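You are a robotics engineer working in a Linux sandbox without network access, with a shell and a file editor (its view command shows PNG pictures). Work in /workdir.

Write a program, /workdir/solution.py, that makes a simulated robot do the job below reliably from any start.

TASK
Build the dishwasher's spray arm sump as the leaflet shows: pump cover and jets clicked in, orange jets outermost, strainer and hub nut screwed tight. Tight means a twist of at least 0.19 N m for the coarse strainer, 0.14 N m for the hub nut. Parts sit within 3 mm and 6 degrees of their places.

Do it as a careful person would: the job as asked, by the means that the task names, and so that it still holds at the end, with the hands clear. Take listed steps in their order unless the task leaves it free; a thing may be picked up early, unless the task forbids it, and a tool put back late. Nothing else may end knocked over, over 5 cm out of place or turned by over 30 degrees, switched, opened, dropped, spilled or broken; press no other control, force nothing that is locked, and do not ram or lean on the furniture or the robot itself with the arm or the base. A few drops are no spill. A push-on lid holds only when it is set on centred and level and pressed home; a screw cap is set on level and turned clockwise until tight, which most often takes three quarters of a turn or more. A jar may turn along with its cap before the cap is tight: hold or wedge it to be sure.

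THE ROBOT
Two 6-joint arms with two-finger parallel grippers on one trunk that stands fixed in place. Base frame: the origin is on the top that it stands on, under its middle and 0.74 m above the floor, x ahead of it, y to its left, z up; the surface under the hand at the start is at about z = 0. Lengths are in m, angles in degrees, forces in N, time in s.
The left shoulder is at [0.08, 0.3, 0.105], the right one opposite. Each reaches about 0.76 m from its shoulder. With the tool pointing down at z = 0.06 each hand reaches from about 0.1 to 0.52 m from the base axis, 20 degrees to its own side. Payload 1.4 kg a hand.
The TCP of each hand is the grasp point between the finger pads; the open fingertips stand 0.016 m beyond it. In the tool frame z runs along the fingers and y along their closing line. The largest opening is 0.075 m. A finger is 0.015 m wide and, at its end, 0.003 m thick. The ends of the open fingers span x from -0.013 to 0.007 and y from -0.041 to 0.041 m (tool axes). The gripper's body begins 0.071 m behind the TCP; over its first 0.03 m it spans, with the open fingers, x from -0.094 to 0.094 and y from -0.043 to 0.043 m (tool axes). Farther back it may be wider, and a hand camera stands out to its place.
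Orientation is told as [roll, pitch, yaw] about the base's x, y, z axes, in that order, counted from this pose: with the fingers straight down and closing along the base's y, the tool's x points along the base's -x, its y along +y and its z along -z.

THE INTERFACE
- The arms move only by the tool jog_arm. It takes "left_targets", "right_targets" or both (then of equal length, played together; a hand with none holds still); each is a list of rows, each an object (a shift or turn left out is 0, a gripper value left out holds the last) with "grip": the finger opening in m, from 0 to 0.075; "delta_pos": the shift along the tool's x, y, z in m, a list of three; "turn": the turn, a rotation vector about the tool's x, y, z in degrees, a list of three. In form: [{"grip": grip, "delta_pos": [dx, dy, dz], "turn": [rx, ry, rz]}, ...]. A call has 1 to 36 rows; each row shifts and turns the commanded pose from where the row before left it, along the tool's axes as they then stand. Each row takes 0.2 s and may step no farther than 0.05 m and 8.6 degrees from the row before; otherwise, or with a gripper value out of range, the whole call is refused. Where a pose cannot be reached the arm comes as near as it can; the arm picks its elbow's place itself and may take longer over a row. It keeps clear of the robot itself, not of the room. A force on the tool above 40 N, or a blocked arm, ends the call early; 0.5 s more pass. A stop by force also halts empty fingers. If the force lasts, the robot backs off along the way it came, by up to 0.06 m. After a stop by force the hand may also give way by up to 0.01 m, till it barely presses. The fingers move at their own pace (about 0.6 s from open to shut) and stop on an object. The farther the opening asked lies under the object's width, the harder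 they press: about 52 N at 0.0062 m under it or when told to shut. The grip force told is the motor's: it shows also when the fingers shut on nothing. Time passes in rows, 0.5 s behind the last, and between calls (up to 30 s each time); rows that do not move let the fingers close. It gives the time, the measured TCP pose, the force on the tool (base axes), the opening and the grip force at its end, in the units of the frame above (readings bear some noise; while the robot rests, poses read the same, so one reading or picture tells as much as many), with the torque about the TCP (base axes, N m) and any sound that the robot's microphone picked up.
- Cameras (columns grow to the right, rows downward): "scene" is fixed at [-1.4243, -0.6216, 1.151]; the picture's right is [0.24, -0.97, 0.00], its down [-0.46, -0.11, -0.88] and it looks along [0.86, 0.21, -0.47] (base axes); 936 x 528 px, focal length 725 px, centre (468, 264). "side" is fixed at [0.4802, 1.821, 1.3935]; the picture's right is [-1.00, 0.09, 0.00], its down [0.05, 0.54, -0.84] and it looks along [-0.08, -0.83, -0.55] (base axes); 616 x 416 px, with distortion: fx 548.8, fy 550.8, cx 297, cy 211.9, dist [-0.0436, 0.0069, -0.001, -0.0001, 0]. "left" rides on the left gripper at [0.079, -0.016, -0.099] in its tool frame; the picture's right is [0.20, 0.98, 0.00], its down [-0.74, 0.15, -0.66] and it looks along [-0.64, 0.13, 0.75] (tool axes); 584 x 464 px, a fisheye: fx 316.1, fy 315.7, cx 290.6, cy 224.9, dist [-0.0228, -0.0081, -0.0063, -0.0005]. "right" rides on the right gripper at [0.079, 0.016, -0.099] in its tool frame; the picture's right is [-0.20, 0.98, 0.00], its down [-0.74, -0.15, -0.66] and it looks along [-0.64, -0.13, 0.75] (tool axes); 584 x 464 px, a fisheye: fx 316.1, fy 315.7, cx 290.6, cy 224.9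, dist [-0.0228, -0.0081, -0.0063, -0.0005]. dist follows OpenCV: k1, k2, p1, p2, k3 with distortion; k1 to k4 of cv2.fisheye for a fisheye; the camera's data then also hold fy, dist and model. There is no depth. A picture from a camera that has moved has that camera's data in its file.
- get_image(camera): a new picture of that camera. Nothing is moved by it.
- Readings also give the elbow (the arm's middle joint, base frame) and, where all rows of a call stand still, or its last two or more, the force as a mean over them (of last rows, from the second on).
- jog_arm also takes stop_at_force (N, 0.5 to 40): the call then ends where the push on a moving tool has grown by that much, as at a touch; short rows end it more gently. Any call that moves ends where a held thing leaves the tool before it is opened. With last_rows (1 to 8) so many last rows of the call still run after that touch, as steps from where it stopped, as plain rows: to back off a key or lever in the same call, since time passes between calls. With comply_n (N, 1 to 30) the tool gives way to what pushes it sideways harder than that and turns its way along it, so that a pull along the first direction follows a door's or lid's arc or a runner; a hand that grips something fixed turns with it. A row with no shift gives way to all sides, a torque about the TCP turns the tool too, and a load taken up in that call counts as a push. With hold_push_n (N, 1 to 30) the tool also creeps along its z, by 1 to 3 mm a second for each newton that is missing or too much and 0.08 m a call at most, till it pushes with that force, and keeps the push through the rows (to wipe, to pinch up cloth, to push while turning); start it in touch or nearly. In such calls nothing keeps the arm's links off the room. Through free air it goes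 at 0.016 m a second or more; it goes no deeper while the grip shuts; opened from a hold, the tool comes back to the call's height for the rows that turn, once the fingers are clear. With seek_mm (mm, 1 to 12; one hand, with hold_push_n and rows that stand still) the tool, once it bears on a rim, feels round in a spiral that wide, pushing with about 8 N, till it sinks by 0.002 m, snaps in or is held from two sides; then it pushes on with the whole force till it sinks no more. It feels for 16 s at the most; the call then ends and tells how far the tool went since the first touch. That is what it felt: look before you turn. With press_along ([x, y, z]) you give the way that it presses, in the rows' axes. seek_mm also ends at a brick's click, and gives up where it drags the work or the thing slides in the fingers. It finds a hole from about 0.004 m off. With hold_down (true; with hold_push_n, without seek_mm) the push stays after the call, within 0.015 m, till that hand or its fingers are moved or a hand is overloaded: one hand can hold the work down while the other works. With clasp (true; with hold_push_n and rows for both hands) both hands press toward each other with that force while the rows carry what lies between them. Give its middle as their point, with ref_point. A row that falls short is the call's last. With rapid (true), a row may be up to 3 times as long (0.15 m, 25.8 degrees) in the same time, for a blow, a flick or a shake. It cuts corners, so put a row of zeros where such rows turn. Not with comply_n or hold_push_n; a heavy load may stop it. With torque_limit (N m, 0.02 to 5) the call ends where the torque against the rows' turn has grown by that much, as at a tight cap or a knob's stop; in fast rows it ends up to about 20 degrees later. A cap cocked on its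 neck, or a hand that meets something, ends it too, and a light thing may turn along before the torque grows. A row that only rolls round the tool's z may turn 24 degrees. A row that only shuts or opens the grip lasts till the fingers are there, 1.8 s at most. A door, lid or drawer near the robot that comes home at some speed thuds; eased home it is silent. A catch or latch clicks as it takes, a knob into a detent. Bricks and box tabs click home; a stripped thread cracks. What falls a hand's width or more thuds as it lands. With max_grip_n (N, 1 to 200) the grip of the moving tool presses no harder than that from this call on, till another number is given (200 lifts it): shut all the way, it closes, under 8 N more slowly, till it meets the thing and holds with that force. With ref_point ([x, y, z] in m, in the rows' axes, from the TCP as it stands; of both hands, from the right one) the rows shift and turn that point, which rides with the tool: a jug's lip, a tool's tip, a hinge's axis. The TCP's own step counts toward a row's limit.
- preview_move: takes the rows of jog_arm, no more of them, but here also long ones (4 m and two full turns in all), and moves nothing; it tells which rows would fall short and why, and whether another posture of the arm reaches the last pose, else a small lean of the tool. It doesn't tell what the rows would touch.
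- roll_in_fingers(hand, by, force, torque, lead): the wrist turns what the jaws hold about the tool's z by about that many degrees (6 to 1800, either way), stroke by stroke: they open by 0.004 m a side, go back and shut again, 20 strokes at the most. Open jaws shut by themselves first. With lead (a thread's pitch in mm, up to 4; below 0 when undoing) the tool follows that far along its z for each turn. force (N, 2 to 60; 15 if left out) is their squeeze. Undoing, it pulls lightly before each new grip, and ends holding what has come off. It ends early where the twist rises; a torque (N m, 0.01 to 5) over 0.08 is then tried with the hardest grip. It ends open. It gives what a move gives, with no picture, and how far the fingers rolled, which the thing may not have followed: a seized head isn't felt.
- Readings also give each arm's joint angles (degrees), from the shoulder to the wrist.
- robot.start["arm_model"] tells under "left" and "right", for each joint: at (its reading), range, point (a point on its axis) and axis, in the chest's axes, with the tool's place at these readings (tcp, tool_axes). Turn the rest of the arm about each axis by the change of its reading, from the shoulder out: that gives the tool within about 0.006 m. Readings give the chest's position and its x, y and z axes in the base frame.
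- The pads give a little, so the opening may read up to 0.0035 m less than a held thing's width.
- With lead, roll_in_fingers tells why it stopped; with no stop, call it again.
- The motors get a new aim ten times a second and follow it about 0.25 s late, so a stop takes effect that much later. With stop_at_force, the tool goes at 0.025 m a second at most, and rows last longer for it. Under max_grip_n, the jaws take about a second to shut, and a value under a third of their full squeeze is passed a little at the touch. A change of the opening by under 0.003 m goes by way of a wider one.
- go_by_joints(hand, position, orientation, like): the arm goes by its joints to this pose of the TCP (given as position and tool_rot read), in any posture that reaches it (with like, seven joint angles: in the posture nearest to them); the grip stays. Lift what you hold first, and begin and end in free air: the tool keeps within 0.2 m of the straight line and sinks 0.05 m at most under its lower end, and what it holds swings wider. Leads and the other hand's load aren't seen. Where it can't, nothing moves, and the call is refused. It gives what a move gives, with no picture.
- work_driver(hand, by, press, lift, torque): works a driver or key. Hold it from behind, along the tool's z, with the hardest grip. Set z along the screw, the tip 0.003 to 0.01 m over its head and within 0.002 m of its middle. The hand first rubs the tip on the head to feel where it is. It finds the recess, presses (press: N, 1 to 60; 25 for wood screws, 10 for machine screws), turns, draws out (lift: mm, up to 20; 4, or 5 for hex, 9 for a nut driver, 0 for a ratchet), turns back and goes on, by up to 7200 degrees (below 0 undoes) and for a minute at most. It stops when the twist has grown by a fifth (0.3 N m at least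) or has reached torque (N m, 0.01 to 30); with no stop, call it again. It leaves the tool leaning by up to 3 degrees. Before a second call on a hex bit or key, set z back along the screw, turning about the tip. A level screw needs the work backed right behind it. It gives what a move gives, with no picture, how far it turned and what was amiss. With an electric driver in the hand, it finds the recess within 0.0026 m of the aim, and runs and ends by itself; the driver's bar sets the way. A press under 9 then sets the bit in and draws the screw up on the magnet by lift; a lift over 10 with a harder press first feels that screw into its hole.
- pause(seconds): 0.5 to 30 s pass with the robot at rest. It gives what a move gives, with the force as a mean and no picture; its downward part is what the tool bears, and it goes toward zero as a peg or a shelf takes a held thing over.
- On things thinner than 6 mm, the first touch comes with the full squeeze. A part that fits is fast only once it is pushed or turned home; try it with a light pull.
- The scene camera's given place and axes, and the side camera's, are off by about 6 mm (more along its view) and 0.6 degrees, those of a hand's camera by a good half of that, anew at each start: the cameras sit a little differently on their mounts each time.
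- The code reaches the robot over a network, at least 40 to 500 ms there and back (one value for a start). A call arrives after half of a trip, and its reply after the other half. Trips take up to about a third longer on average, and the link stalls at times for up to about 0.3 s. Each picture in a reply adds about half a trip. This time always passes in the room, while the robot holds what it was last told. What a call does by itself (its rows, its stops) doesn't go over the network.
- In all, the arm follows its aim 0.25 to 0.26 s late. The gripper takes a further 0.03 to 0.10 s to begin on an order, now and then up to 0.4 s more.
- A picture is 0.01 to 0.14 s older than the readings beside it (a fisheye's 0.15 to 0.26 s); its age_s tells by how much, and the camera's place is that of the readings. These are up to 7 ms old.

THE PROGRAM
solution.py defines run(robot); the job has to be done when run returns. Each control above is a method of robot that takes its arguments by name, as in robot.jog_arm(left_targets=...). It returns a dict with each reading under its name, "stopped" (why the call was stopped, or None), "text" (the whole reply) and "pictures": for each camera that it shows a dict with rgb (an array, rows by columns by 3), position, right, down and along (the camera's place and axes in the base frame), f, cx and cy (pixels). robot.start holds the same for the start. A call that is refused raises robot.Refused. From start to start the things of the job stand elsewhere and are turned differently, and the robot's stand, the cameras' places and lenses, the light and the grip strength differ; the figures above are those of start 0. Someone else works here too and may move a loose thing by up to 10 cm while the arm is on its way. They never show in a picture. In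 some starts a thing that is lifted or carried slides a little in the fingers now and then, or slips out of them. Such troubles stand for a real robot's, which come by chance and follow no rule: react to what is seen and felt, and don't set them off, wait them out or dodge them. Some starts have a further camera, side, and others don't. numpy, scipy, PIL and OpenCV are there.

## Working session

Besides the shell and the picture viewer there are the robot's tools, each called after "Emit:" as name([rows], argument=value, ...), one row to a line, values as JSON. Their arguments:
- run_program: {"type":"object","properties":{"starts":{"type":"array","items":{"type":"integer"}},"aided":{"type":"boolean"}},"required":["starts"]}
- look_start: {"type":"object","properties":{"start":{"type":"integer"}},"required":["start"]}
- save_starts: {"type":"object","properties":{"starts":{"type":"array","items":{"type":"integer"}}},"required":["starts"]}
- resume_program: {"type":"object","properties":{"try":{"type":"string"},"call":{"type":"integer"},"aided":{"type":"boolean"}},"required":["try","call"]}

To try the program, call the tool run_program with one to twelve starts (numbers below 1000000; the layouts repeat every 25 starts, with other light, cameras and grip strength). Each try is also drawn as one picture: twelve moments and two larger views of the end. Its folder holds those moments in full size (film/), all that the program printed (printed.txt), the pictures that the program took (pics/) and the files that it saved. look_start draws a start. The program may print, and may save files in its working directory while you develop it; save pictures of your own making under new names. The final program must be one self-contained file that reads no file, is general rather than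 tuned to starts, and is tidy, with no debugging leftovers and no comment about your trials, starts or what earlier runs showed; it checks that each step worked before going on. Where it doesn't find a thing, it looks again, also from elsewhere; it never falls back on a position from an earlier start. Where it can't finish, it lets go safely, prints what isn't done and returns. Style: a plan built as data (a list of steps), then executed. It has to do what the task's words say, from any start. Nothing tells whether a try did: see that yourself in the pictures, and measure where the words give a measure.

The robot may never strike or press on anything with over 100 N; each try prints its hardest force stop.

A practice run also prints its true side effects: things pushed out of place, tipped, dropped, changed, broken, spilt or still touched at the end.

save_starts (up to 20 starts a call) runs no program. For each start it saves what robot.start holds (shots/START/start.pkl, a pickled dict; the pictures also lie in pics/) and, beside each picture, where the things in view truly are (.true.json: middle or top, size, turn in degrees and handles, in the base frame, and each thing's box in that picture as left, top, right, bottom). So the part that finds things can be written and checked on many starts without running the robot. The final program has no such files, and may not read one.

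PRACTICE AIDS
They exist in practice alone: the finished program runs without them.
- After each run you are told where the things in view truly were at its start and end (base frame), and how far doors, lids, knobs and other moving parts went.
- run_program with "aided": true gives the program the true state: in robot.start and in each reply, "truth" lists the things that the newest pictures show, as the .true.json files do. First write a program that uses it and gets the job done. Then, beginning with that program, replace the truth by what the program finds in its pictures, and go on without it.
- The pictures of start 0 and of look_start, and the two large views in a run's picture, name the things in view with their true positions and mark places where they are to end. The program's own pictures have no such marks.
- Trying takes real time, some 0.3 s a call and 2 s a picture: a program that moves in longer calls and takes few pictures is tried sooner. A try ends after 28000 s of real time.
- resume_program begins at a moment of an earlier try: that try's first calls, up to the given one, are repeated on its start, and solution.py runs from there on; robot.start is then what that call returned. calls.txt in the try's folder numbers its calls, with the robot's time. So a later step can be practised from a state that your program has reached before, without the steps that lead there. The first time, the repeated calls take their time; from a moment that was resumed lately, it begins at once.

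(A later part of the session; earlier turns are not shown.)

```bash
cd /workdir && cat src/d_matching.py src/g_parts.py src/c_gripper.py
```

```text
from b_shapes import *  # DEV


# ---------------------------------------------------------------- pictures

class Lens:
    """The fisheye of a hand camera."""

    def __init__(self, picture):
        self.focal = np.array([picture["f"], picture.get("fy", picture["f"])])
        self.centre = np.array([picture["cx"], picture["cy"]])
        self.terms = np.append(np.array(picture.get("dist", [0] * 4))[3::-1], 1)

    def project(self, points):
        off_axis = np.hypot(points[..., 0], points[..., 1]) + 1e-12
        angle = np.arctan2(off_axis, points[..., 2])
        bent = np.minimum(angle, 1.3)
        radius = angle * np.polyval(self.terms, bent * bent)
        return self.centre + self.focal * points[..., :2] * (radius / off_axis)[..., None]

    def rays(self, pixels):
        flat = (np.asarray(pixels, float) - self.centre) / self.focal
        radius = angle = np.hypot(flat[..., 0], flat[..., 1]) + 1e-12
        for _ in range(8):
            angle = radius / np.polyval(self.terms, angle * angle)
        sideways = flat * (np.sin(angle) / radius)[..., None]
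        return np.concatenate([sideways, np.cos(angle)[..., None]], axis=-1)


def camera_pose(picture):
    axes = np.array([picture["right"], picture["down"], picture["along"]], float).T
    return frame(picture["position"], Rotation.from_matrix(axes).as_matrix())


def sample(image, pixels):
    return cv2.remap(image, pixels.astype(np.float32), None, cv2.INTER_LINEAR,
                     borderMode=cv2.BORDER_REPLICATE)


class View:
    """A picture, the pose of its camera, and the mask of the pixels that show the room."""

    def __init__(self, picture):
        self.lens, self.pose = Lens(picture), camera_pose(picture)
        self.rgb = np.asarray(picture["rgb"])
        self.colour = cv2.GaussianBlur(self.rgb.astype(np.float32), (0, 0), 0.7)
        red, green, blue = np.log(self.colour + 10).transpose(2, 0, 1)
        self.tone = np.dstack([(red + green + blue) / 3, red - green, green - blue])
        rows, columns = np.indices(red.shape)
        off_centre = np.hypot(columns - self.lens.centre[0], rows - self.lens.centre[1])
        self.free = off_centre < self.lens.focal[0] * 0.96
        self.free[:3] = self.free[-3:] = self.free[:, :3] = self.free[:, -3:] = False

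    @property
    def eye(self):
        return self.pose[:3, 3]

    def project(self, points):
        return self.lens.project(carry(inverse(self.pose), points))

    def rays(self, pixels):
        return self.lens.rays(pixels) @ self.pose[:3, :3].T

    def beside(self, pieces):
        """The mask of the free pixels beside convex pieces, which are given by points."""
        covered = np.zeros(self.free.shape, np.uint8)
        for points in pieces:
            cv2.fillConvexPoly(covered, cv2.convexHull(np.rint(self.project(points)).astype(np.int32)), 1)
        return self.free & (cv2.dilate(covered, np.ones((5, 5), np.uint8)) == 0)

    def shows(self, pixels):
        limits = np.array(self.free.shape[::-1]) - 1
        columns, rows = np.moveaxis(np.clip(np.rint(pixels), 0, limits).astype(int), -1, 0)
        return self.free[rows, columns]

    def stain(self, paint):
        """The mask of the pixels that have this paint."""
        wooden = self.free & (self.tone[..., 1:] > 0.15).all(-1)
        wood = np.median(self.tone[wooden | (wooden.sum() < 500)], axis=0)
        return cv2.inRange(self.tone - wood, *HUES[paint]) > 0

    def visible(self, shape, pose, others=()):
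        """The shape's edges that this view shows, in the shape's frame."""
        eye = carry(inverse(pose), self.eye)
        edges = shape.edges(eye)
        points = carry(pose, edges.point)
        keep = self.shows(self.project(points))
        keep[keep] = ~shape.hides(edges.point[keep], eye)
        for other, other_pose in others:
            into = inverse(other_pose)
            keep[keep] = ~other.hides(carry(into, points[keep]), carry(into, self.eye), 0.0003)
        return Edges(*(column[keep] for column in edges))

    def trace(self, edges, pose):
        """Pixels of the edges and their outward normals in the picture."""
        pixels, ahead, outside = self.project(carry(pose, [
            edges.point, edges.point + 1e-4 * edges.tangent, edges.point + 1e-4 * edges.outward]))
        normals = unit((ahead - pixels)[:, ::-1] * [1, -1])
        return pixels, normals * np.sign(((outside - pixels) * normals).sum(1, keepdims=True))

    def find(self, pixels, normals, paint, reach):
        """For each edge point, how far out along its normal the edge shows, and how clearly."""
        steps = np.arange(-np.ceil(2 * reach) - 5, np.ceil(2 * reach) + 6) / 2
        track = pixels[:, None] + steps[:, None] * normals[:, None]
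        aside = normals[:, None, ::-1] * [1, -1]
        tone, colour = (sum(sample(image, track + k * aside) for k in (-1, 0, 1)) / 3
                        for image in (self.tone, self.colour))
        drop = contrast(tone[:, :-4] - tone[:, 4:], paint[:, None])
        peak = np.zeros(drop.shape, bool)
        peak[:, 1:-1] = (drop[:, 1:-1] >= drop[:, :-2]) & (drop[:, 1:-1] > drop[:, 2:])
        clarity = np.where(peak & (drop > 0.035), drop / (np.abs(drop) + 0.12), 0)
        best = (clarity * np.exp(-(steps[2:-2] / reach) ** 2)).argmax(1)
        index = np.arange(len(best))
        change = colour[:, :-4] - colour[:, 4:]
        slope = (change * unit(change[index, best])[:, None]).sum(2)
        near = np.clip(best[:, None] + np.arange(-2, 3), 1, slope.shape[1] - 2)
        top = near[index, slope[index[:, None], near].argmax(1)]
        before, middle, after = (slope[index, top + k] for k in (-1, 0, 1))
        fraction = np.clip((after - before) / np.maximum(4 * middle - 2 * (before + after), 1e-6),
                           -0.5, 0.5)
        return steps[top + 2] + fraction / 2, clarity[index, best]


def contrast(change, paint):
    """How much a change of tone looks like stepping from the paint off its edge."""
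    return np.where(paint.any(-1), (change * paint).sum(-1), 0.8 * np.abs(change).max(-1))


# ---------------------------------------------------------------- matching models with pictures

Match = namedtuple("Match", "pose support count spread")


def freedom(pivot, shift, turn, axes=np.eye(3)):
    """The ways in which a pose may be off, as twists of one standard deviation each."""
    shifts = np.broadcast_to(shift, 3)[:, None] * axes.T
    turns = np.radians(np.broadcast_to(turn, 3))[:, None] * axes.T
    return np.block([[shifts, np.zeros((3, 3))], [np.cross(pivot, turns), turns]])


def screw(twist):
    """The motion that a twist (shift at the origin, turn in radians) makes."""
    angle = np.linalg.norm(twist[3:]) + 1e-9
    cross = np.cross(np.eye(3), twist[3:] / angle)
    bend = (np.eye(3) + (1 - np.cos(angle)) / angle * cross
            + (1 - np.sin(angle) / angle) * cross @ cross)
    return frame(bend @ twist[:3], spin(np.degrees(twist[3:])))


def twist_of(motion):
    turn = np.radians(spin_of(motion))
    return np.append(motion[:3, 3] - np.cross(turn, motion[:3, 3]) / 2, turn)


def pixel_motion(view, points, ways):
    """How the pixels of these points move with each of the twists."""
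    motion = ways[:, None, :3] + np.cross(ways[:, None, 3:], points)
    return (view.project(points + 0.01 * motion) - view.project(points)) / 0.01


def refine(views, shape, pose, ways, others=(), reaches=(6, 4, 3, 2, 1.5, 1.5), start=None):
    """Draws a shape onto the edges that the views show, within the given ways."""
    amounts = np.zeros(len(ways)) if start is None else start.copy()
    found = total = 0
    for reach in reaches:
        now = screw(amounts @ ways) @ pose
        slopes, offsets, clarities = [np.zeros((0, len(ways)))], [[]], [[]]
        for view in views:
            edges = view.visible(shape, now, others)
            if len(edges.point):
                pixels, normals = view.trace(edges, now)
                offset, clarity = view.find(pixels, normals, edges.paint, reach)
                motion = pixel_motion(view, carry(now, edges.point), ways)
                slopes.append((motion * normals).sum(2).T)
                offsets.append(offset)
                clarities.append(clarity)
        slope, offset, clarity = map(np.concatenate, (slopes, offsets, clarities))
        step, left = np.zeros(len(ways)), offset
        for _ in range(4):
            weight = clarity / (1 + (left / (0.45 * reach)) ** 2) ** 2 / (0.6 * reach) ** 2
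            stiffness = slope.T @ (slope * weight[:, None]) + np.eye(len(ways))
            step = np.linalg.solve(stiffness, slope.T @ (weight * offset) - amounts)
            left = offset - slope @ step
        amounts += step
        found, total = (np.minimum(2 * clarity, 1) * np.exp(-left ** 2 / 2)).sum(), len(left)
    spread = np.linalg.cholesky(np.linalg.inv(stiffness)).T @ ways
    return Match(screw(amounts @ ways) @ pose, found / max(total, 1), found, spread)


def search(view, shape, pose, ways, others=(), keep=4):
    """Like refine, but for a first guess that may be many pixels off."""
    edges = view.visible(shape, pose, others)
    if len(edges.point) < 10:
        return Match(pose, 0, 0, ways)
    edges = Edges(*(column[::len(column) // 300 + 1] for column in edges))
    pixels, normals = view.trace(edges, pose)
    motion = pixel_motion(view, carry(pose, edges.point), ways)
    across = (motion * normals).sum(2)
    sizes, axes = np.linalg.eigh(across @ across.T / len(pixels))
    random = np.random.default_rng(0)
    amounts = np.zeros((1, len(ways)))
    for scatter, blur, count, survivors in ((99, 4, 1500, 30), (4, 2.5, 1200, 30), (2, 1.5, 900, 30)):
        widths = np.minimum(1.2, scatter / np.sqrt(np.maximum(sizes, 1e-9)))
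        noise = random.normal(size=(count, len(ways))) * widths @ axes.T
        amounts = np.vstack([amounts, amounts[np.arange(count) % len(amounts)] + noise])
        moved = pixels + np.tensordot(amounts, motion, 1)
        tone = cv2.GaussianBlur(view.tone, (0, 0), blur)
        change = sample(tone, moved - blur * normals) - sample(tone, moved + blur * normals)
        drop = contrast(change, edges.paint) * view.shows(moved)
        score = (drop / (np.abs(drop) + 0.15)).sum(1) - 0.5 * (amounts ** 2).sum(1)
        amounts = distinct(amounts[np.argsort(-score)[:300]], across, blur / 2, survivors)
    matches = [refine([view], shape, pose, ways, others, (4, 3, 2, 1.5, 1.5), start)
               for start in distinct(amounts, across, 3, keep)]
    return max(matches, key=lambda match: match.count)


def distinct(amounts, across, apart, count):
    """The first few guesses that differ from each other by more than so many pixels."""
    looks, chosen = amounts @ across, []
    while len(amounts) and len(chosen) < count:
        chosen.append(amounts[0])
        far = np.sqrt(((looks - looks[0]) ** 2).mean(1)) > apart
        amounts, looks = amounts[far], looks[far]
    return np.array(chosen)
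from b_shapes import *  # DEV


# ---------------------------------------------------------------- the sump and its parts

# The sump's frame has its origin on the table under the tub's middle, y along the board.
BOARD, RIM, FLOOR = 18, 75.3, 22
BOARD_LOW, BOARD_HIGH = (-207.8, -364.3), (91.2, 403.7)
PUMP, VALVE_SEAT, WELL, POST = (5.3, -68.3), (-39.7, -2.9), (-9.6, 74.4), (32.6, 0.1)
SHOULDER, STUD = 110.5, 144.3
JET_HOLDERS = [(x, y) for x in (-165.9, -107.9) for y in (-195.3, -243.3, -291.3)]
JET_HOLES = (52, 92, 132)


def tub_shape():
    shape = Shape().solid((-80, -125, BOARD), (80, 125, FLOOR)).solid((-88, -75, BOARD), (-80, 75, 26))
    outer, inner = rectangle(79.7, 124.8), rectangle(76.9, 121.4)
    for index, side in enumerate((-Y, X, Y, -X)):
        ends, trim = (index, (index + 1) % 4), 6 * np.cross(Z, side)
        for corners, z, faces, paint, crease in (
                (outer, RIM, (Z, side), GREY, LIGHT), (inner, RIM, (Z, -side), LIGHT, LIGHT),
                (outer, BOARD, (side, -Z), GREY, None)):
            start, end = (np.append(corners[i], z) for i in ends)
            shape.line(start + trim, end - trim, *faces, paint, crease)
        wall = np.array([(*outer[ends[0]], BOARD), (*inner[ends[1]], RIM)])
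        shape.solid(wall.min(0), wall.max(0))
    for at, z, radius, bore in ((PUMP, 36.4, 23.8, 20.3), (VALVE_SEAT, 43.4, 11.1, 6),
                                (WELL, 51.8, 33.25, 29.95)):
        shape.circle(radius, z, LIGHT, at).hole(bore, z, at).tube(radius, FLOOR, z, at, bore)
    shape.circle(1.7, 39.8, LIGHT, PUMP)
    return shape.lathe([(16, FLOOR), (16, SHOULDER), (8, SHOULDER), (8, STUD)], EITHER, POST, crease=LIGHT)


def board_shape():
    middle, half = np.add(BOARD_HIGH, BOARD_LOW) / 2, np.subtract(BOARD_HIGH, BOARD_LOW) / 2
    shape = Shape().prism(rectangle(*half, middle), 0, BOARD, EITHER, step=8, foot=False)
    for at in JET_HOLDERS:
        shape.tube(10, BOARD, 30, at)
    shape.tube(10, BOARD, 33, (-107.9, -340)).solid((-188, -348, BOARD), (-148, -328, 26))
    for x in (-188, -151):
        shape.solid((x, -348, BOARD), (x + 3, -328, 31))
    return shape.solid((*BOARD_LOW, -10), (*BOARD_HIGH, BOARD))


def behind_board_shape():
    """The space behind the board is left to the leaflet and the tray."""
    shape = Shape().solid((BOARD_HIGH[0], -700, 0), (400, -225, 40))
    for level in range(9):
        shape.solid((117 + 12 * level, -195, 0), (400, 260, 30 * (level + 1)))
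    return shape


# Each part's frame has its origin under its middle and z upward, as the part is to sit.

def valve_shape():
    return Shape().lathe([(3, 0), (5, 4), (5, 14.2), (9.65, 14.2), (9.65, 26.2), (8.2, 28.6)], RED)


def impeller_shape():
    shape = Shape().lathe([(17.25, 0), (17.25, 3.1)], GREEN).tube(11, 3, 10)
    return shape.lathe([(7.4, 12), (7.4, 24)], GREEN).hole(3, 24).hole(3, 0, up=-1)


def cover_shape():
    shape = Shape().lathe([(27.8, 0), (27.8, 23), (26.4, 27.6)], WHITE, crease=LIGHT)
    return shape.hole(24.5, 0, up=-1)


def screen_shape():
    shape = Shape().prism(rectangle(119, 74), 0, 3, EITHER, EITHER)
    shape.hole(30.3, 3, (-73.8, -10.2), EITHER, EITHER).hole(18, 3, (0, 31.5), EITHER, EITHER)
    shape.prism(rectangle(24.5, 4.8, (13.1, -30.2)), 3, 24.3, DARK, EITHER, step=3)
    for low, high in (((-119, -74), (-104, 74)), ((-104, -74), (-43, -41)), ((-104, 20), (-43, 74)),
                      ((-43, -74), (-18, 74)), ((-18, -74), (18, 13)), ((-18, 50), (18, 74)),
                      ((18, -74), (119, 74))):
        shape.solid((*low, 0), (*high, 3))
    return shape.solid((-11.4, -35, 3), (37.4, -25.8, 24.1))


def filter_shape():
    shape = Shape().lathe([(28.05, 0), (28.05, 62.2)], YELLOW, bore=25, crease=LIGHT)
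    return shape.hole(24.95, 62.2).hole(24.95, 0, up=-1)


def strainer_shape():
    shape = Shape().lathe([(21.5, 0), (23.2, 3.6), (23.2, 40), (27.7, 40), (27.7, 43.4)], BLACK)
    shape.prism(rectangle(20.6, 5.7), 43.4, 60.1, BLACK, EITHER, step=2, foot=False)
    return shape.solid((-20.6, -5.7, 43.4), (20.6, 5.7, 60.1))


def washer_shape():
    shape = Shape().lathe([(16.1, 0), (16.1, 3.7)], WHITE, bore=8.9, crease=LIGHT)
    return shape.hole(8.9, 3.7, paint=WHITE).hole(8.9, 0, paint=WHITE, up=-1)


def spray_arm_shape():
    half = [(150, 9.3), (144, 14.4), (4, 22.1), (-4, 22.1), (-144, 14.4), (-150, 9.3)]
    shape = Shape().prism(half + [(-x, -y) for x, y in half], 0, 16.2, WHITE, step=5).hole(8.9, 16.2)
    for side in (-1, 1):
        for x in JET_HOLES:
            shape.hole(5.4, 16.2, (side * x, 0))
        for near in range(0, 150, 25):
            width, ends = 21 - near / 19, sorted([side * near, side * (near + 25)])
            shape.solid((ends[0], -width, 0), (ends[1], width, 16.2))
    return shape


def nut_shape():
    return Shape().lathe([(16.1, 0), (16.1, 18.4), (14.1, 21.8)], BLACK).hole(8.5, 0, up=-1)


def jet_shape(paint):
    shape = Shape().lathe([(3.5, 0), (4.5, 2.3), (4.5, 8), (7.75, 8), (7.75, 18.7), (5.7, 22)], paint)
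    return shape.hole(1.6, 22)


def cup_shape():
    shape = Shape().lathe([(27.5, 0), (27.5, 85)], EITHER, bore=26, crease=LIGHT)
    return shape.hole(26, 85)


def bottle_shape():
    shape = Shape().lathe([(21, 0), (21, 80), (17, 88), (11.5, 93)], EITHER)
    return shape.lathe([(11.5, 93), (11.5, 107), (7, 107), (7, 117)], BLACK)
from b_shapes import *  # DEV


# ---------------------------------------------------------------- the gripper, in the tool frame

OPEN, TIP = 0.075, 0.016
FINGER_BACK = [(5.35, 2.8, 16), (5.9, 7.3, -11.4), (6.1, 24.8, -53.5)]
FINGER_FRONT = [(5.35, 0, 16), (5.4, 3.25, -58)]
FINGER_FAR = [(-5.35, 0, 16), (-17.5, 0.1, 3), (-51.9, 2.3, -36)]
FINGER_PIECES = [
    [(5.4, 0, 16), (5.4, 2.8, 16), (-5.4, 0, 16), (-5.4, 2.8, 16), (5.9, 7.3, -11.4),
     (5.4, 1, -11.4), (-17.5, 0, 3), (-30, 1, -11.4), (-30, 7, -11.4)],
    [(5.9, 7.3, -11.4), (5.4, 1, -11.4), (-30, 1, -11.4), (-30, 7, -11.4), (6.1, 25, -53),
     (6, 25.5, -76), (5.4, 3, -76), (-74, 3.5, -60), (-74, 25, -62)],
]
PALM = [(x, y, z) for x in (-90, 9) for y in (-48, 48) for z in (-68, -104)]


def finger_points(points, side, opening):
    return (np.array(points, float) + Y * opening / MM / 2) * [1, side, 1]


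def finger_shape(opening):
    shape = Shape()
    for side in (-1, 1):
        back, front, far = (finger_points(points, side, opening)
                            for points in (FINGER_BACK, FINGER_FRONT, FINGER_FAR))
        pad, slope = (0, -side, -0.06), (-1, 0, 0.7)
        for start, end, face, other, step in (
                (back[0], back[1], X, (0, side, 0.15), 2), (back[1], back[2], X, (0, side, 0.46), 2),
                (front[0], front[1], X, pad, 2), (front[0], back[0], X, Z, 1),
                (front[0], far[0], pad, Z, 1.5), (far[0], far[1], pad, slope, 2),
                (far[1], far[2], pad, slope, 3)):
            shape.line(start, end, face, other, BLACK, None, step)
    return shape


def filled(corners, step):
    """Points, about a step apart, along all lines between the corners of a convex piece."""
    points = np.vstack([np.linspace(a, b, int(np.linalg.norm(b - a) / step) + 2)
                        for a, b in combinations(np.array(corners, float), 2)])
    return points[np.unique(np.rint(points / step), axis=0, return_index=True)[1]]


@lru_cache(None)
def gripper_pieces(opening_mm):
    """Points on the convex pieces of the gripper that its camera sees."""
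    pieces = [(finger_points(piece, side, opening_mm * MM), step)
              for side in (-1, 1) for piece, step in zip(FINGER_PIECES, (4, 14))] + [(PALM, 20)]
    return [np.vstack([corners, filled(corners, step)]) * MM for corners, step in pieces]


@lru_cache(None)
def hand_points(side, opening_mm):
    """Points all over a hand, with its wrist, its camera and the camera's bar."""
    camera = np.array([87, 17 if side == "right" else -17, -109])
    box = camera + 17 * unit(list(product((-1, 0, 1), repeat=3)))
    bar = np.linspace((-44, 0, -102), camera + 7 * Z, 14)
    wrist = [heading(angle) * 32 + (-44, 0, z) for angle in range(0, 360, 45) for z in (-125, -160, -195)]
    return np.vstack([*gripper_pieces(opening_mm), np.vstack([box, bar, wrist]) * MM])
```

```bash
cd /workdir && cat src/b_shapes.py src/devlog.py dev/t5.py dev/tp dev/ar dev/lg solution.py
```

```text
from a_geometry import *  # DEV


# ---------------------------------------------------------------- edge models

# A paint tells how a surface stands out from what lies behind it, as weights on the logarithms
# of brightness, red over green and green over blue.
LIGHT, DARK = (1, 0, 0), (-1, 0, 0)
WHITE, BLACK, GREY = (0.8, -0.5, -0.5), (-0.8, -0.4, -0.4), (-0.15, -0.8, -0.8)
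RED, GREEN, BLUE = (0, 1, -0.2), (0, -0.8, 0.1), (0, -0.5, -0.5)
YELLOW, ORANGE = (0.1, -0.3, 0.8), (0.1, 0.7, 0.7)
EITHER = (0, 0, 0)

# The least and the most by which each paint's three logarithms differ from those of the wood.
HUES = {WHITE: ((0.2, -0.5, -0.6), (9, -0.12, -0.15)), GREY: ((-0.8, -0.5, -0.6), (0.45, -0.15, -0.2)),
        BLACK: ((-9, -0.5, -0.6), (0, -0.08, -0.12)), RED: ((-9, 0.45, -9), (9, 9, 0.05)),
        GREEN: ((-9, -9, -0.2), (9, -0.5, 9)), BLUE: ((-9, -9, -9), (9, -0.35, -0.55)),
        YELLOW: ((-9, -0.4, 0.2), (9, 0.06, 9)), ORANGE: ((-0.6, 0.13, 0.02), (9, 0.5, 9))}

Edges = namedtuple("Edges", "point tangent outward paint")


def join(groups):
    return Edges(*(np.concatenate(column) for column in zip(*groups)))


class Shape:
    """A rigid thing as a camera sees it: sharp edges, round outlines, and solids that hide them."""

    def __init__(self):
        self.sharp = np.zeros((0, 6, 3))
        self.cones, self.tubes, self.boxes = [], [], []

    def add_edge(self, point, tangent, face, other_face, paint, crease):
        """Edge points between two faces. Where both faces show, the crease's paint counts."""
        crease = (np.nan,) * 3 if crease is None else crease
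        columns = np.broadcast_arrays(point * MM, tangent, face, other_face, paint, crease)
        self.sharp = np.concatenate([self.sharp, np.stack(columns, axis=1)])

    def circle(self, radius, z, paint, at=(0, 0), faces=((0, 1), (1, 0)), crease=LIGHT):
        """A round edge; its two faces are given by their normals as (radial, upward)."""
        count = int(np.clip(2.6 * radius, 16, 64))
        ring = heading(np.arange(count) * 360 / count)
        normals = [unit(ring * radial + Z * upward) for radial, upward in faces]
        self.add_edge(ring * radius + [*at, z], np.cross(Z, ring), *normals, paint, crease)
        return self

    def lathe(self, profile, paint, at=(0, 0), bore=0, crease=None):
        """A turned body, by the (radius, z) corners of its outside from the bottom up."""
        corners = np.array([(0, profile[0][1]), *profile, (0, profile[-1][1])], float)
        normals = unit(np.diff(corners, axis=0)[:, ::-1] * [1, -1])
        for (radius, z), below, above in zip(profile, normals, normals[1:]):
            if below[0] * above[1] - below[1] * above[0] > 0.01:
                self.circle(radius, z, paint, at, (above, below), crease)
        for (r0, z0), (r1, z1) in zip(profile, profile[1:]):
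            if z1 > z0:
                self.cones.append((np.array([*at, r0, z0, r1, z1]) * MM, paint))
                self.tube(min(r0, r1), z0, z1, at, bore)
        return self

    def hole(self, radius, z, at=(0, 0), paint=LIGHT, crease=LIGHT, up=1):
        return self.circle(radius, z, paint, at, ((0, up), (-1, 0)), crease)

    def line(self, start, end, face, other_face, paint, crease=None, step=6):
        start, end = np.array(start, float), np.array(end, float)
        count = max(2, int(np.linalg.norm(end - start) / step))
        points = start + np.outer((np.arange(count) + 0.5) / count, end - start)
        self.add_edge(points, unit(end - start), unit(face), unit(other_face), paint, crease)
        return self

    def prism(self, outline, z0, z1, paint, crease=LIGHT, step=6, foot=True):
        """The top and bottom edges of an upright body with an anticlockwise outline."""
        for a, b in zip(outline, [*outline[1:], outline[0]]):
            side = (b[1] - a[1], a[0] - b[0], 0)
            self.line((*a, z1), (*b, z1), Z, side, paint, crease, step)
            if foot:
                self.line((*a, z0), (*b, z0), side, -Z, paint, None, step)
        return self

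    def solid(self, low, high):
        self.boxes.append(np.array([low, high]) * MM)
        return self

    def edges(self, eye):
        """The edges that face an eye in the shape's own frame, hidden or not."""
        point, tangent, face, other, paint, crease = self.sharp.transpose(1, 0, 2)
        sight = unit(eye - point)
        shows, other_shows = (face * sight).sum(1) > 0, (other * sight).sum(1) > 0
        outline = shows != other_shows
        keep = outline | (shows & other_shows & ~np.isnan(crease[:, 0]))
        outward = np.where(outline[:, None], face + other, other - face)
        paint = np.where(outline[:, None], paint, crease)
        groups = [Edges(point[keep], tangent[keep], outward[keep], paint[keep])]
        for (x, y, r0, z0, r1, z1), cone_paint in self.cones:
            offset, slope = eye - [x, y, z0], (r1 - r0) / (z1 - z0)
            cosine = (r0 + slope * offset[2]) / (np.hypot(*offset[:2]) + 1e-9)
            if abs(cosine) >= 1:
                continue
            count = max(1, int((z1 - z0) / 0.0025))
            height = (np.arange(count)[:, None] + 0.5) / count * (z1 - z0)
            for side in (-1, 1):
                out = heading(bearing(offset) + side * np.degrees(np.arccos(cosine)))
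                along = Z + slope * out
                points = [x, y, z0] + r0 * out + height * along
                groups.append(Edges(*np.broadcast_arrays(points, unit(along), out, cone_paint)))
        return join(groups)

    def hides(self, points, eye, margin=-0.0004):
        """Which points have one of the solids, grown by the margin, between them and the eye."""
        sight = eye - points
        sight = np.where(np.abs(sight) < 1e-9, 1e-9, sight)
        hidden = np.zeros(len(points), bool)
        for low, high in self.boxes:
            t0, t1 = (low - margin - points) / sight, (high + margin - points) / sight
            enter, leave = np.minimum(t0, t1).max(1), np.maximum(t0, t1).min(1)
            hidden |= np.maximum(enter, 0) < np.minimum(leave, 1)
        for x, y, bore, radius, z0, z1 in self.tubes:
            ends = (np.array([[z0 - margin], [z1 + margin]]) - points[:, 2]) / sight[:, 2]
            enter, leave = np.maximum(ends.min(0), 0), np.minimum(ends.max(0), 1)
            start, run = points[:, :2] - [x, y], sight[:, :2]
            nearest = np.clip(-(start * run).sum(1) / (run * run).sum(1), enter, leave)
            least, first, last = (np.hypot(*(start + run * t[:, None]).T)
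                                  for t in (nearest, enter, leave))
            hidden |= ((enter < leave) & (least < radius + margin)
                       & (np.maximum(first, last) > bore - margin))
        return hidden

    def tube(self, radius, z0, z1, at=(0, 0), bore=0):
        self.tubes.append(np.array([*at, bore, radius, z0, z1]) * MM)
        return self

    def pieces(self):
        """The corners of each solid."""
        ring = heading(np.arange(16) * 22.5)
        return ([np.array(list(product(*box.T))) for box in self.boxes]
                + [np.vstack([ring * radius + [x, y, z] for z in heights])
                   for x, y, _, radius, *heights in self.tubes])


def rectangle(half_x, half_y, at=(0, 0)):
    return [(at[0] + sx * half_x, at[1] + sy * half_y)
            for sx, sy in ((-1, -1), (1, -1), (1, 1), (-1, 1))]


class Group:
    """Shapes, each at its pose, that are matched as one. Some only hide the others."""

    def __init__(self, members, screens=()):
        self.members, self.all = list(members), [*members, *screens]

    def pieces(self):
        return [carry(pose, piece) for shape, pose in self.members for piece in shape.pieces()]

    def edges(self, eye):
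        groups = []
        for shape, pose in self.members:
            point, tangent, outward, paint = shape.edges(carry(inverse(pose), eye))
            turn = pose[:3, :3].T
            groups.append(Edges(carry(pose, point), tangent @ turn, outward @ turn, paint))
        return join(groups)

    def hides(self, points, eye, margin=-0.0004):
        hidden = np.zeros(len(points), bool)
        for shape, pose in self.all:
            into, left = inverse(pose), ~hidden
            hidden[left] = shape.hides(carry(into, points[left]), carry(into, eye), margin)
        return hidden
import numpy as np,pickle,time,os,cv2
cv2.setNumThreads(1)
F=None;N=[0];V=[]
def f():
    global F
    if F is None: F=open('dev.txt','w',buffering=1)
    return F
def fmt(a):
    if isinstance(a,(np.ndarray,list,tuple)):
        try: return '['+' '.join('%.1f'%x for x in np.ravel(a))+']'
        except Exception: return str(a)
    if isinstance(a,(float,np.floating)): return '%.2f'%a
    return str(a)
def say(*a): f().write(' '.join(fmt(x) for x in a)+'\n')
def call(arm,opt):
    N[0]+=1;r=arm.reply
    extra=[l for l in r['text'].split('\n') if not l.startswith(("hardest","stops so far",'left','right','chest','time','head','truth'))]
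    say('    c%d'%N[0],arm.side[0],'t%.0f'%r['time'],arm.pose[:3,3]*1000,'w%.1f'%(arm.opening*1000),'g%.0f'%r[arm.side+'_grip_force'],'F',arm.force,'T[%.2f %.2f %.2f]'%tuple(arm.torque),'lag',arm.aim-arm.joints,{k:v for k,v in opt.items() if k!='press_along'} or '',' | '.join(extra)[:300])
def view(v,bench,match=None,**k):
    N[0]+=1;os.makedirs('v',exist_ok=True);a=bench.arm
    for t in (a.truth if isinstance(getattr(a,'truth',None),list) else []): ALL[t['name'],tuple(np.round(t['centre'],2)) if 'jet' in t['name'] else 0]=t
    d=dict(pose=v.pose,free=np.packbits(v.free),png=cv2.imencode('.png',v.rgb)[1],lens=(v.lens.focal,v.lens.centre,v.lens.terms),tool=a.pose,opening=a.opening,mount=a.mount,joints=a.joints,truth=getattr(a,'truth',None),
      things=[(t.kind.name,t.pose,t.placed) for t in bench.things],held=bench.things.index(bench.held) if bench.held else None,hold=bench.hold,ways=a.drift.ways(),drift=(a.drift.state,a.drift.covariance,a.drift.play),**k)
    pickle.dump(d,open('v/%04d.pkl'%N[0],'wb'));return N[0]
ALL={}
def truth(arm,thing,old=False):
    T=getattr(arm,'truth',None)
    if old: T=list(ALL.values())
    if not thing or not isinstance(T,list): return ''
    key=thing.kind.name.split()[-1];c=[t for t in T if key in t['name']]
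    if not c: return ''
    t=min(c,key=lambda t:np.linalg.norm(t['centre']-thing.middle))
    return 'TRUE %s tilt %s yaw %s err %s'%(fmt(np.array(t['centre'])*1000),t['tilt'],t['yaw'],fmt((thing.middle-t['centre'])*1000))
"""full program from src, with logging"""
import sys;sys.path.insert(0,'/workdir/src')
import n_job
from n_job import *
import os,re,traceback,time
def run(robot):
    try: n_job.run(robot)
    except Exception: say(traceback.format_exc());print(traceback.format_exc()[-500:])
    say('CPU',time.process_time())
#!/bin/bash
# tp run : time at each step + troubles, one line per start
for d in /workdir/runs/$1*; do echo "$(basename $d): $(awk '/^    c[0-9]+ r t/{t=$3} /^=====/{printf "%s%s:%s ", substr($2,1,1), substr($NF=="0"?$(NF-1):$(NF-1) $NF,1,9), t} /^TROUBLE/{sub("TROUBLE ","");printf "[%s] ", substr($0,1,60)} /^CPU/{c=$2} END{print "END", t, "cpu", c}' $d/dev.txt)"; done
#!/bin/bash
# ar run nth-trouble before after : log around a trouble
f=$(ls -d /workdir/runs/$1*)/dev.txt; n=$(grep -n "TROUBLE" $f | sed -n "${2}p" | cut -d: -f1)
sed -n "$((n-$3 > 0 ? n-$3 : 1)),$((n+$4))p" $f | grep -vE "${X:-^  miss|spot |  tilt |confirm |option}" | sed -E 's/hardest press[^|]*(\| stops so far: [0-9]+)?//; s/ lag \[[^]]*\]//; s/ T\[[^]]*\]//; s/ resid \[[^]]*\]//; s/ way \[.*//; s/\.0([] ])/\1/g; s/  */ /g; s/the commanded pose is now the measured one//' | cut -c1-${W:-190}
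#!/bin/bash
# lg run from-pattern [to-pattern] : compact log; M=1 keeps miss lines and plain calls
awk -v a="$2" -v b="${3:-@@@@}" '$0~b&&on&&NR>s{print;exit} $0~a&&!on{on=1;s=NR} on' /workdir/runs/$1*/dev.txt | sed -E 's/hardest press[^|]*(\| stops so far: [0-9]+)?//' | if [ -z "$M" ]; then grep -vE "^    c[0-9]+ .*lag \[[^]]*\] *$|^  option|^  miss|spot |  tilt |confirm "; else cat; fi | sed -e 's/ resid \[[^]]*\]//' -e 's/ lag \[[^]]*\]//' -e 's/ T\[[^]]*\]//' -e 's/ way \[.*//' -e 's/\.0\([] ]\)/\1/g' -e 's/  */ /g' | cut -c1-${W:-200}
import sys;sys.path.insert(0,'/workdir/dev')
from t5 import run
```

```bash
cd /workdir && grep -n "pop" runs/016_start*/dev.txt | cut -c1-260; grep -ho "heard: .*" runs/01[456]*/dev.txt | cut -c1-40 | sort | uniq -c
```

```text
runs/016_start100/dev.txt:1940:    c886 r t1557 [447.3 -32.5 188.3] w14.7 g36 F [-4.8 -3.8 -3.5] T[0.04 -0.11 -0.10] lag [-0.1 1.9 -1.6 1.7 0.3 0.6]  heard: pop
runs/016_start100/dev.txt:2008:    c917 r t1598 [453.6 -301.2 154.7] w14.6 g38 F [7.5 0.0 3.4] T[0.02 0.07 0.09] lag [0.2 -0.6 0.9 -0.8 -0.8 -1.0]  heard: pop
runs/016_start104/dev.txt:1963:    c959 r t1637 [467.9 -83.1 168.4] w14.5 g33 F [-7.8 -4.3 -4.8] T[0.06 -0.06 0.04] lag [0.1 1.8 -1.8 1.6 -0.4 -0.8]  heard: pop
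runs/016_start114/dev.txt:1205:    c575 r t1074 [460.3 -216.3 153.9] w14.4 g33 F [-7.4 -0.5 0.0] T[-0.01 -0.10 -0.10] lag [-0.6 1.3 -1.2 1.2 1.4 1.3]  heard: pop
runs/016_start114/dev.txt:1664:    c794 r t1393 [457.2 -36.5 148.9] w14.4 g32 F [8.5 4.3 3.2] T[-0.10 0.02 -0.11] lag [0.1 -0.6 -0.1 -0.3 1.0 1.3]  heard: pop
runs/016_start120/dev.txt:1614:    c776 r t1331 [452.6 -69.4 151.3] w14.3 g37 F [-7.9 -4.9 -4.3] T[0.06 -0.06 0.00] lag [-0.0 -0.1 0.9 -0.4 0.0 -0.0]  heard: pop
      6 heard: pop
     41 heard: snap
      1 heard: snap | hardest press of base, tru
      3 heard: snap | stopped in row 10 (right h
      1 heard: thud, thud, thud | stopped in row
```

```bash
cd /workdir && for spec in "100 1940" "100 2008" "104 1963" "114 1205" "114 1664"; do set -- $spec; echo "--- $1 $2"; sed -n "$(($2-14)),$(($2+6))p" runs/016_start$1/dev.txt | grep -v "^  miss" | sed -E 's/hardest press[^|]*(\| stops so far: [0-9]+)?//; s/ T\[[^]]*\]//; s/ resid \[[^]]*\]//; s/\.0([] ])/\1/g; s/  */ /g' | cut -c1-170; done
```

```text
--- 100 1940
 c879 r t1548 [437.8 -30.5 163.6] w28.9 g0 F [-1.5 0.8 2.4] lag [-0.2 1.4 1.6 -0.8 0.3 0.7] 
 c880 r t1550 [445.8 -34.8 153.9] w28.9 g0 F [-1 0.6 1.9] lag [-0.2 1.4 1.3 -0.9 1.1 0.6] 
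 look 881 0.70 137 moved [-0.3 0.6 -0] [0 0 0.1] 
 sight orange jet 0.78 34 by [0.3 -0.3 -0.1] [-0 0 -0] at [455.6 -36.2 135] TRUE [448 -29 136] tilt 0 yaw -24 err [7.4 -6.9 -0.9]
 c882 r t1551 [446.7 -33.7 150.4] w28.9 g0 F [0.4 1.6 3.4] lag [-0.4 1.3 1.6 -1.2 0.8 0.8] 
 c883 r t1553 [447.1 -33 149.2] w14.8 g37 F [-0.9 0.8 2.3] lag [-0.1 1.3 1.1 -0.5 0 0.4] {'max_grip_n': 40} 
 c884 r t1554 [447.7 -32.5 156.9] w14.7 g36 F [-6.8 -6.6 -6.2] lag [0.2 0.6 -1.2 0.8 -0.6 0.4] 
 hold 0.50 17 0.64 21 centre [-1 0.1 12.9] turn [-0 -0 0]
 look 885 0.71 128 moved [-0.4 -0 -0.9] [-0.1 0.2 0] TRUE [449 -28 141] tilt 1 yaw -25 err [6.4 -6.9 -0.2]
seat 51.83 joints [40.2 30.1 49.6 76.7 -26.5 -45.4]
 c886 r t1557 [447.3 -32.5 188.3] w14.7 g36 F [-4.8 -3.8 -3.5] lag [-0.1 1.9 -1.6 1.7 0.3 0.6] heard: pop
 hold 0.61 25 0.73 31 centre [-0.8 -0 13] turn [0 0 -0]
 look 887 0.68 102 moved [-0.2 -0.5 0.3] [-0 0 -0] TRUE [448 -28 173] tilt 2 yaw -20 err [7 -6.7 0.1]
 sight spray arm 0.72 131 by [0.2 0.3 0.3] [-0.1 -0 -0.7] at [464.2 -166.7 123.5] TRUE [462 -159 124] tilt 0 yaw 96 err [1.9 -7.9 -0.8]
 seat off [-1.1 0.3 38.9] [0.8 -0.6 0.7]
 c888 r t1559 [445.6 -34.8 167.1] w14.7 g35 F [1.6 1 3.2] lag [0.1 1 0.5 -1.1 -0.8 -0.5] 
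--- 100 2008
 look 910 0.60 62 moved [0.6 0.4 1.1] [-0 -0.2 0.1] 
 sight orange jet 0.94 41 by [0.5 0 -0.3] [0 0 0] at [469 -299.6 134.5] TRUE [472 -292 135] tilt 0 yaw 3 err [-3.4 -7.7 -0.2]
 c911 r t1590 [463.8 -301.1 149.8] w28.7 g0 F [1.9 0.5 3.2] lag [-0.1 1.2 1 -0.9 0.5 -0.8] 
 c912 r t1592 [464 -301 149.4] w28.7 g0 F [-0.1 0.5 1.5] lag [-0.2 1.3 1.2 -1.1 0.4 -0.6] 
 c913 r t1593 [465.3 -301.2 148] w28.7 g0 F [2 0.6 2.4] lag [-0.2 1.2 0.8 -0.6 0.5 -0.6] 
 c914 r t1594 [464.1 -301.1 149.2] w28.7 g0 F [-5.6 0.6 -3.6] lag [-0.2 1.3 -1.4 0.9 0.5 -0.5] 
 c915 r t1595 [464.8 -301.3 152.3] w28.7 g0 F [-3 0.5 -1.8] lag [-0.2 1.3 -1.1 0.9 0.4 -0.6] 
 c916 r t1597 [464.8 -301.3 152.5] w14.6 g39 F [-4.2 0.9 -0.6] lag [-0.2 1.3 -1.2 0.9 0.5 -0.5] {'max_grip_n': 40} 
 c917 r t1598 [453.6 -301.2 154.7] w14.6 g38 F [7.5 0 3.4] lag [0.2 -0.6 0.9 -0.8 -0.8 -1] heard: pop
 c918 r t1599 [453.5 -302.5 153] w14.6 g38 F [7.2 0.2 3.4] lag [0.3 -0.4 0.3 -0.3 -0.7 1] 
 c919 r t1600 [453.4 -302.1 152.8] w14.6 g38 F [3.3 -0.2 0.8] lag [0.1 -0 -0 0 -0.1 -0] 
 c920 r t1601 [453.7 -301.9 153] w28.4 g0 F [3.2 0.4 1.2] lag [0.2 -0.2 0.2 -0.1 -0.2 -0] {'max_grip_n': 200} 
 c921 r t1603 [443.5 -306.2 181.1] w28.4 g0 F [0 1.3 -3.3] lag [0.1 -0.7 -1.2 1 0.4 0.2] 
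 look 922 0.59 79 moved [1 -0.2 -0.3] [-0 -0 0] 
 sight spray arm 0.75 119 by [0.9 -0.9 -1.1] [-0.1 0 0.9] at [463.8 -167.8 122.5] TRUE [462 -160 124] tilt 0 yaw 91 err [1 -6.9 -0.4]
--- 104 1963
 c951 r t1627 [456.2 -92.9 243.7] w28.6 g0 F [-6.5 -2.9 -5.1] lag [-0.6 1.5 -1 -0.5 -0.6 0.9] 
 look 952 0.70 59 moved [-2.9 2.3 -0.9] [-0 0.4 0.6] 
 sight blue jet 0.97 42 by [-2.7 2.6 -0.2] [0 0 0] at [467.6 -77.4 134.6] TRUE [466 -68 136] tilt 0 yaw 64 err [4.3 -12 -1.1]
 c953 r t1630 [461.8 -90.6 173.4] w28.6 g0 F [-1.2 -0.7 1.5] lag [0.1 0.1 2.4 -1.8 -0.7 -0.5] 
 look 954 0.64 76 moved [1.4 -0.1 0.4] [0 -0.3 -0] 
 sight blue jet 0.98 43 by [2 -1.2 -0.6] [0 0 0] at [469.6 -78.6 134] TRUE [466 -68 136] tilt 0 yaw 64 err [1.6 -9.4 -1.4]
 c955 r t1632 [467.7 -86.7 153.6] w28.6 g0 F [6.6 1.9 4.1] lag [0.4 -1 1.2 -0.6 -0.6 -0.6] 
 look 956 0.67 77 moved [0.5 -0.7 -1] [-0.2 -0 -0] 
 sight blue jet 0.95 41 by [0 1.2 0.3] [-0 -0 0] at [469.6 -77.4 134.3] TRUE [466 -68 136] tilt 0 yaw 64 err [3.6 -10.6 -2]
 c957 r t1634 [467.1 -83.8 150.1] w28.6 g0 F [5.9 1.2 3.7] lag [0.3 -0.8 1 -0.7 -0.5 -0.5] 
 c958 r t1636 [467.2 -83.8 148.6] w14.5 g34 F [5.5 1.7 3.1] lag [0.2 -0.8 0.9 -0.5 -0.4 -0.8] {'max_grip_n': 40} 
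 c959 r t1637 [467.9 -83.1 168.4] w14.5 g33 F [-7.8 -4.3 -4.8] lag [0.1 1.8 -1.8 1.6 -0.4 -0.8] heard: pop
 hold 0.87 34 0.88 33 centre [-1.8 -0 11.7] turn [-0 0 0]
 look 960 0.70 72 moved [0.7 0.1 0.7] [0.1 -0.2 0] TRUE [467 -68 155] tilt 1 yaw 64 err [4 -9 -0.9]
seat 51.75 joints [30.8 33.9 42 83.6 -13.9 -32.9]
 c961 r t1641 [465.7 -77.2 185.1] w14.5 g34 F [-6.6 -5.6 -5] lag [0.1 2 -2.4 2.1 -0.9 -1.4] 
 hold 0.86 33 0.87 33 centre [-1.7 -0.1 11.6] turn [0 0 -0]
 look 962 0.83 77 moved [-0.6 0.1 0.4] [-0 0 0] TRUE [467 -66 171] tilt 1 yaw -1 err [4.7 -11.3 -0.4]
--- 114 1205
grasp blue jet width 15.40 tool z [33 7.9 -94.1] joints [14.6 15.5 66.4 78.3 -0.4 -1.2]
 c568 r t1063 [418.2 -209.6 183] w28.7 g0 F [6.7 1 3.5] lag [0.7 -1.2 1 -1 -1.2 -1] 
 look 569 0.65 147 moved [0.1 0.2 -0.4] [0.2 0.1 -0.1] 
 sight blue jet 0.96 42 by [-2.9 -0.8 -1.1] [-0 0 0] at [429.5 -203.8 135.7] TRUE [430 -200 135] tilt 0 yaw -18 err [2.4 -3.1 1.7]
 c570 r t1066 [418.8 -206 172.1] w28.7 g0 F [5.3 0.2 3.6] lag [0.2 -1.1 1.2 -1.2 -0.6 -0.4] 
 c571 r t1068 [423.9 -205.4 157.3] w28.7 g0 F [4.6 2 2.5] lag [0.2 -1 0.9 -0.9 -0.5 0.7] 
 look 572 0.60 123 moved [-0 -0.1 0.1] [0.1 -0 -0.1] 
 sight blue jet 0.97 43 by [0.2 0 -0.2] [-0 0 0] at [429.7 -203.8 135.5] TRUE [430 -200 135] tilt 0 yaw -18 err [-0.5 -3.8 0.7]
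 c573 r t1070 [426.3 -204.8 152.4] w28.7 g0 F [4.7 1.7 3.3] lag [0.3 -1 0.6 -0.4 -0.6 0.8] 
 c574 r t1072 [426.4 -204.7 152.4] w14.4 g32 F [5.5 1.1 2.9] lag [-0 -1 0.8 -0.8 -0.5 0.8] {'max_grip_n': 40} 
 c575 r t1074 [460.3 -216.3 153.9] w14.4 g33 F [-7.4 -0.5 0] lag [-0.6 1.3 -1.2 1.2 1.4 1.3] heard: pop
 c576 r t1076 [458.9 -216 154.4] w14.4 g32 F [-6.8 -0.7 -0.2] lag [-0.5 1.1 -0.9 0.7 1.3 -0.9] 
 c577 r t1077 [458.5 -216.1 154.9] w14.4 g32 F [-2.5 -0.9 -0.3] lag [-0.2 -0 0.2 -0.2 0.1 -0] 
 c578 r t1078 [458.5 -216.1 154.8] w28.5 g0 F [-3.2 -1 -2.3] lag [-0.2 0 0.1 -0.1 0.1 0] {'max_grip_n': 200} 
 c579 r t1080 [452.2 -217.9 182] w28.5 g0 F [-2.9 1.1 -4.4] lag [-0.8 -1 -0.5 0.9 0.6 0.8] 
 look 580 0.75 127 moved [-0.2 -0.4 -0.9] [-0 0.2 -0.1] 
 sight spray arm 0.82 211 by [-0.1 0.4 -0.5] [0.1 0.1 -0.5] at [462.4 -163.1 123.1] TRUE [463 -159 124] tilt 0 yaw 88 err [-0.5 -4.5 -0.4]
--- 114 1664
 c787 r t1383 [470.5 -45.7 168] w28.5 g0 F [-9.4 -4.8 -5.4] lag [0.1 1 -1.5 1 -0.4 -0.5] 
 c788 r t1384 [475.2 -42.8 167.9] w28.5 g0 F [-8.3 -5.9 -5.7] lag [0.3 0.3 -0.1 0.7 -1 -0.5] 
 c789 r t1386 [476.1 -43.1 147.2] w28.5 g0 F [7.9 3 4.7] lag [0.4 -1.7 1.3 -2.1 -0.3 -0.8] 
 look 790 0.81 75 moved [-0 -0.9 0.1] [-0 0 -0.1] 
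 sight orange jet 0.26 11 by [0.8 -0.1 0.3] [-0 -0 0] at [484.1 -33.1 135.4] TRUE [488 -29 131] tilt 2 yaw 34 err [-4.7 -4 4.2]
 c791 r t1388 [480.2 -37.2 146.7] w28.5 g0 F [7.5 3.4 2.9] lag [0.2 -1.2 0.1 -0.3 -0.3 -0.6] 
 c792 r t1390 [480.4 -36.9 151.3] w28.5 g0 F [8.4 3.9 2.3] lag [0.3 -1.1 0.1 -1 -0.4 -1.1] 
 c793 r t1392 [480.2 -36.9 151.9] w14.4 g32 F [9.2 4.3 3.8] lag [0.2 -0.9 0.1 -1 -0.3 -0.7] {'max_grip_n': 40} 
 c794 r t1393 [457.2 -36.5 148.9] w14.4 g32 F [8.5 4.3 3.2] lag [0.1 -0.6 -0.1 -0.3 1 1.3] heard: pop
 c795 r t1395 [457.5 -35.8 153.2] w14.4 g32 F [5.9 2.6 2.9] lag [0.1 -0.9 0 -0.5 0.9 1] 
 c796 r t1396 [457 -36.2 151.9] w14.4 g32 F [5.8 4.1 3.5] lag [0.1 -0 -0.3 -0 0.1 0.1] 
 c797 r t1397 [457 -36.2 151.9] w28.4 g0 F [5 2.9 2.2] lag [0 -0 -0.3 -0 0.1 0.1] {'max_grip_n': 200} 
 c798 r t1399 [445 -47.1 173.1] w28.4 g0 F [-0.7 0.7 -3.6] lag [-0.5 -0.3 -2.4 1.4 0.6 0.8] 
 look 799 0.74 69 moved [-0.7 0.1 -0] [-0 -0 0.2] 
 sight spray arm 0.57 44 by [-0.3 0.3 -0] [0 0 0.4] at [462.1 -163.1 123.6] TRUE [463 -160 124] tilt 0 yaw 90 err [-0.5 -3.5 -0.4]
```

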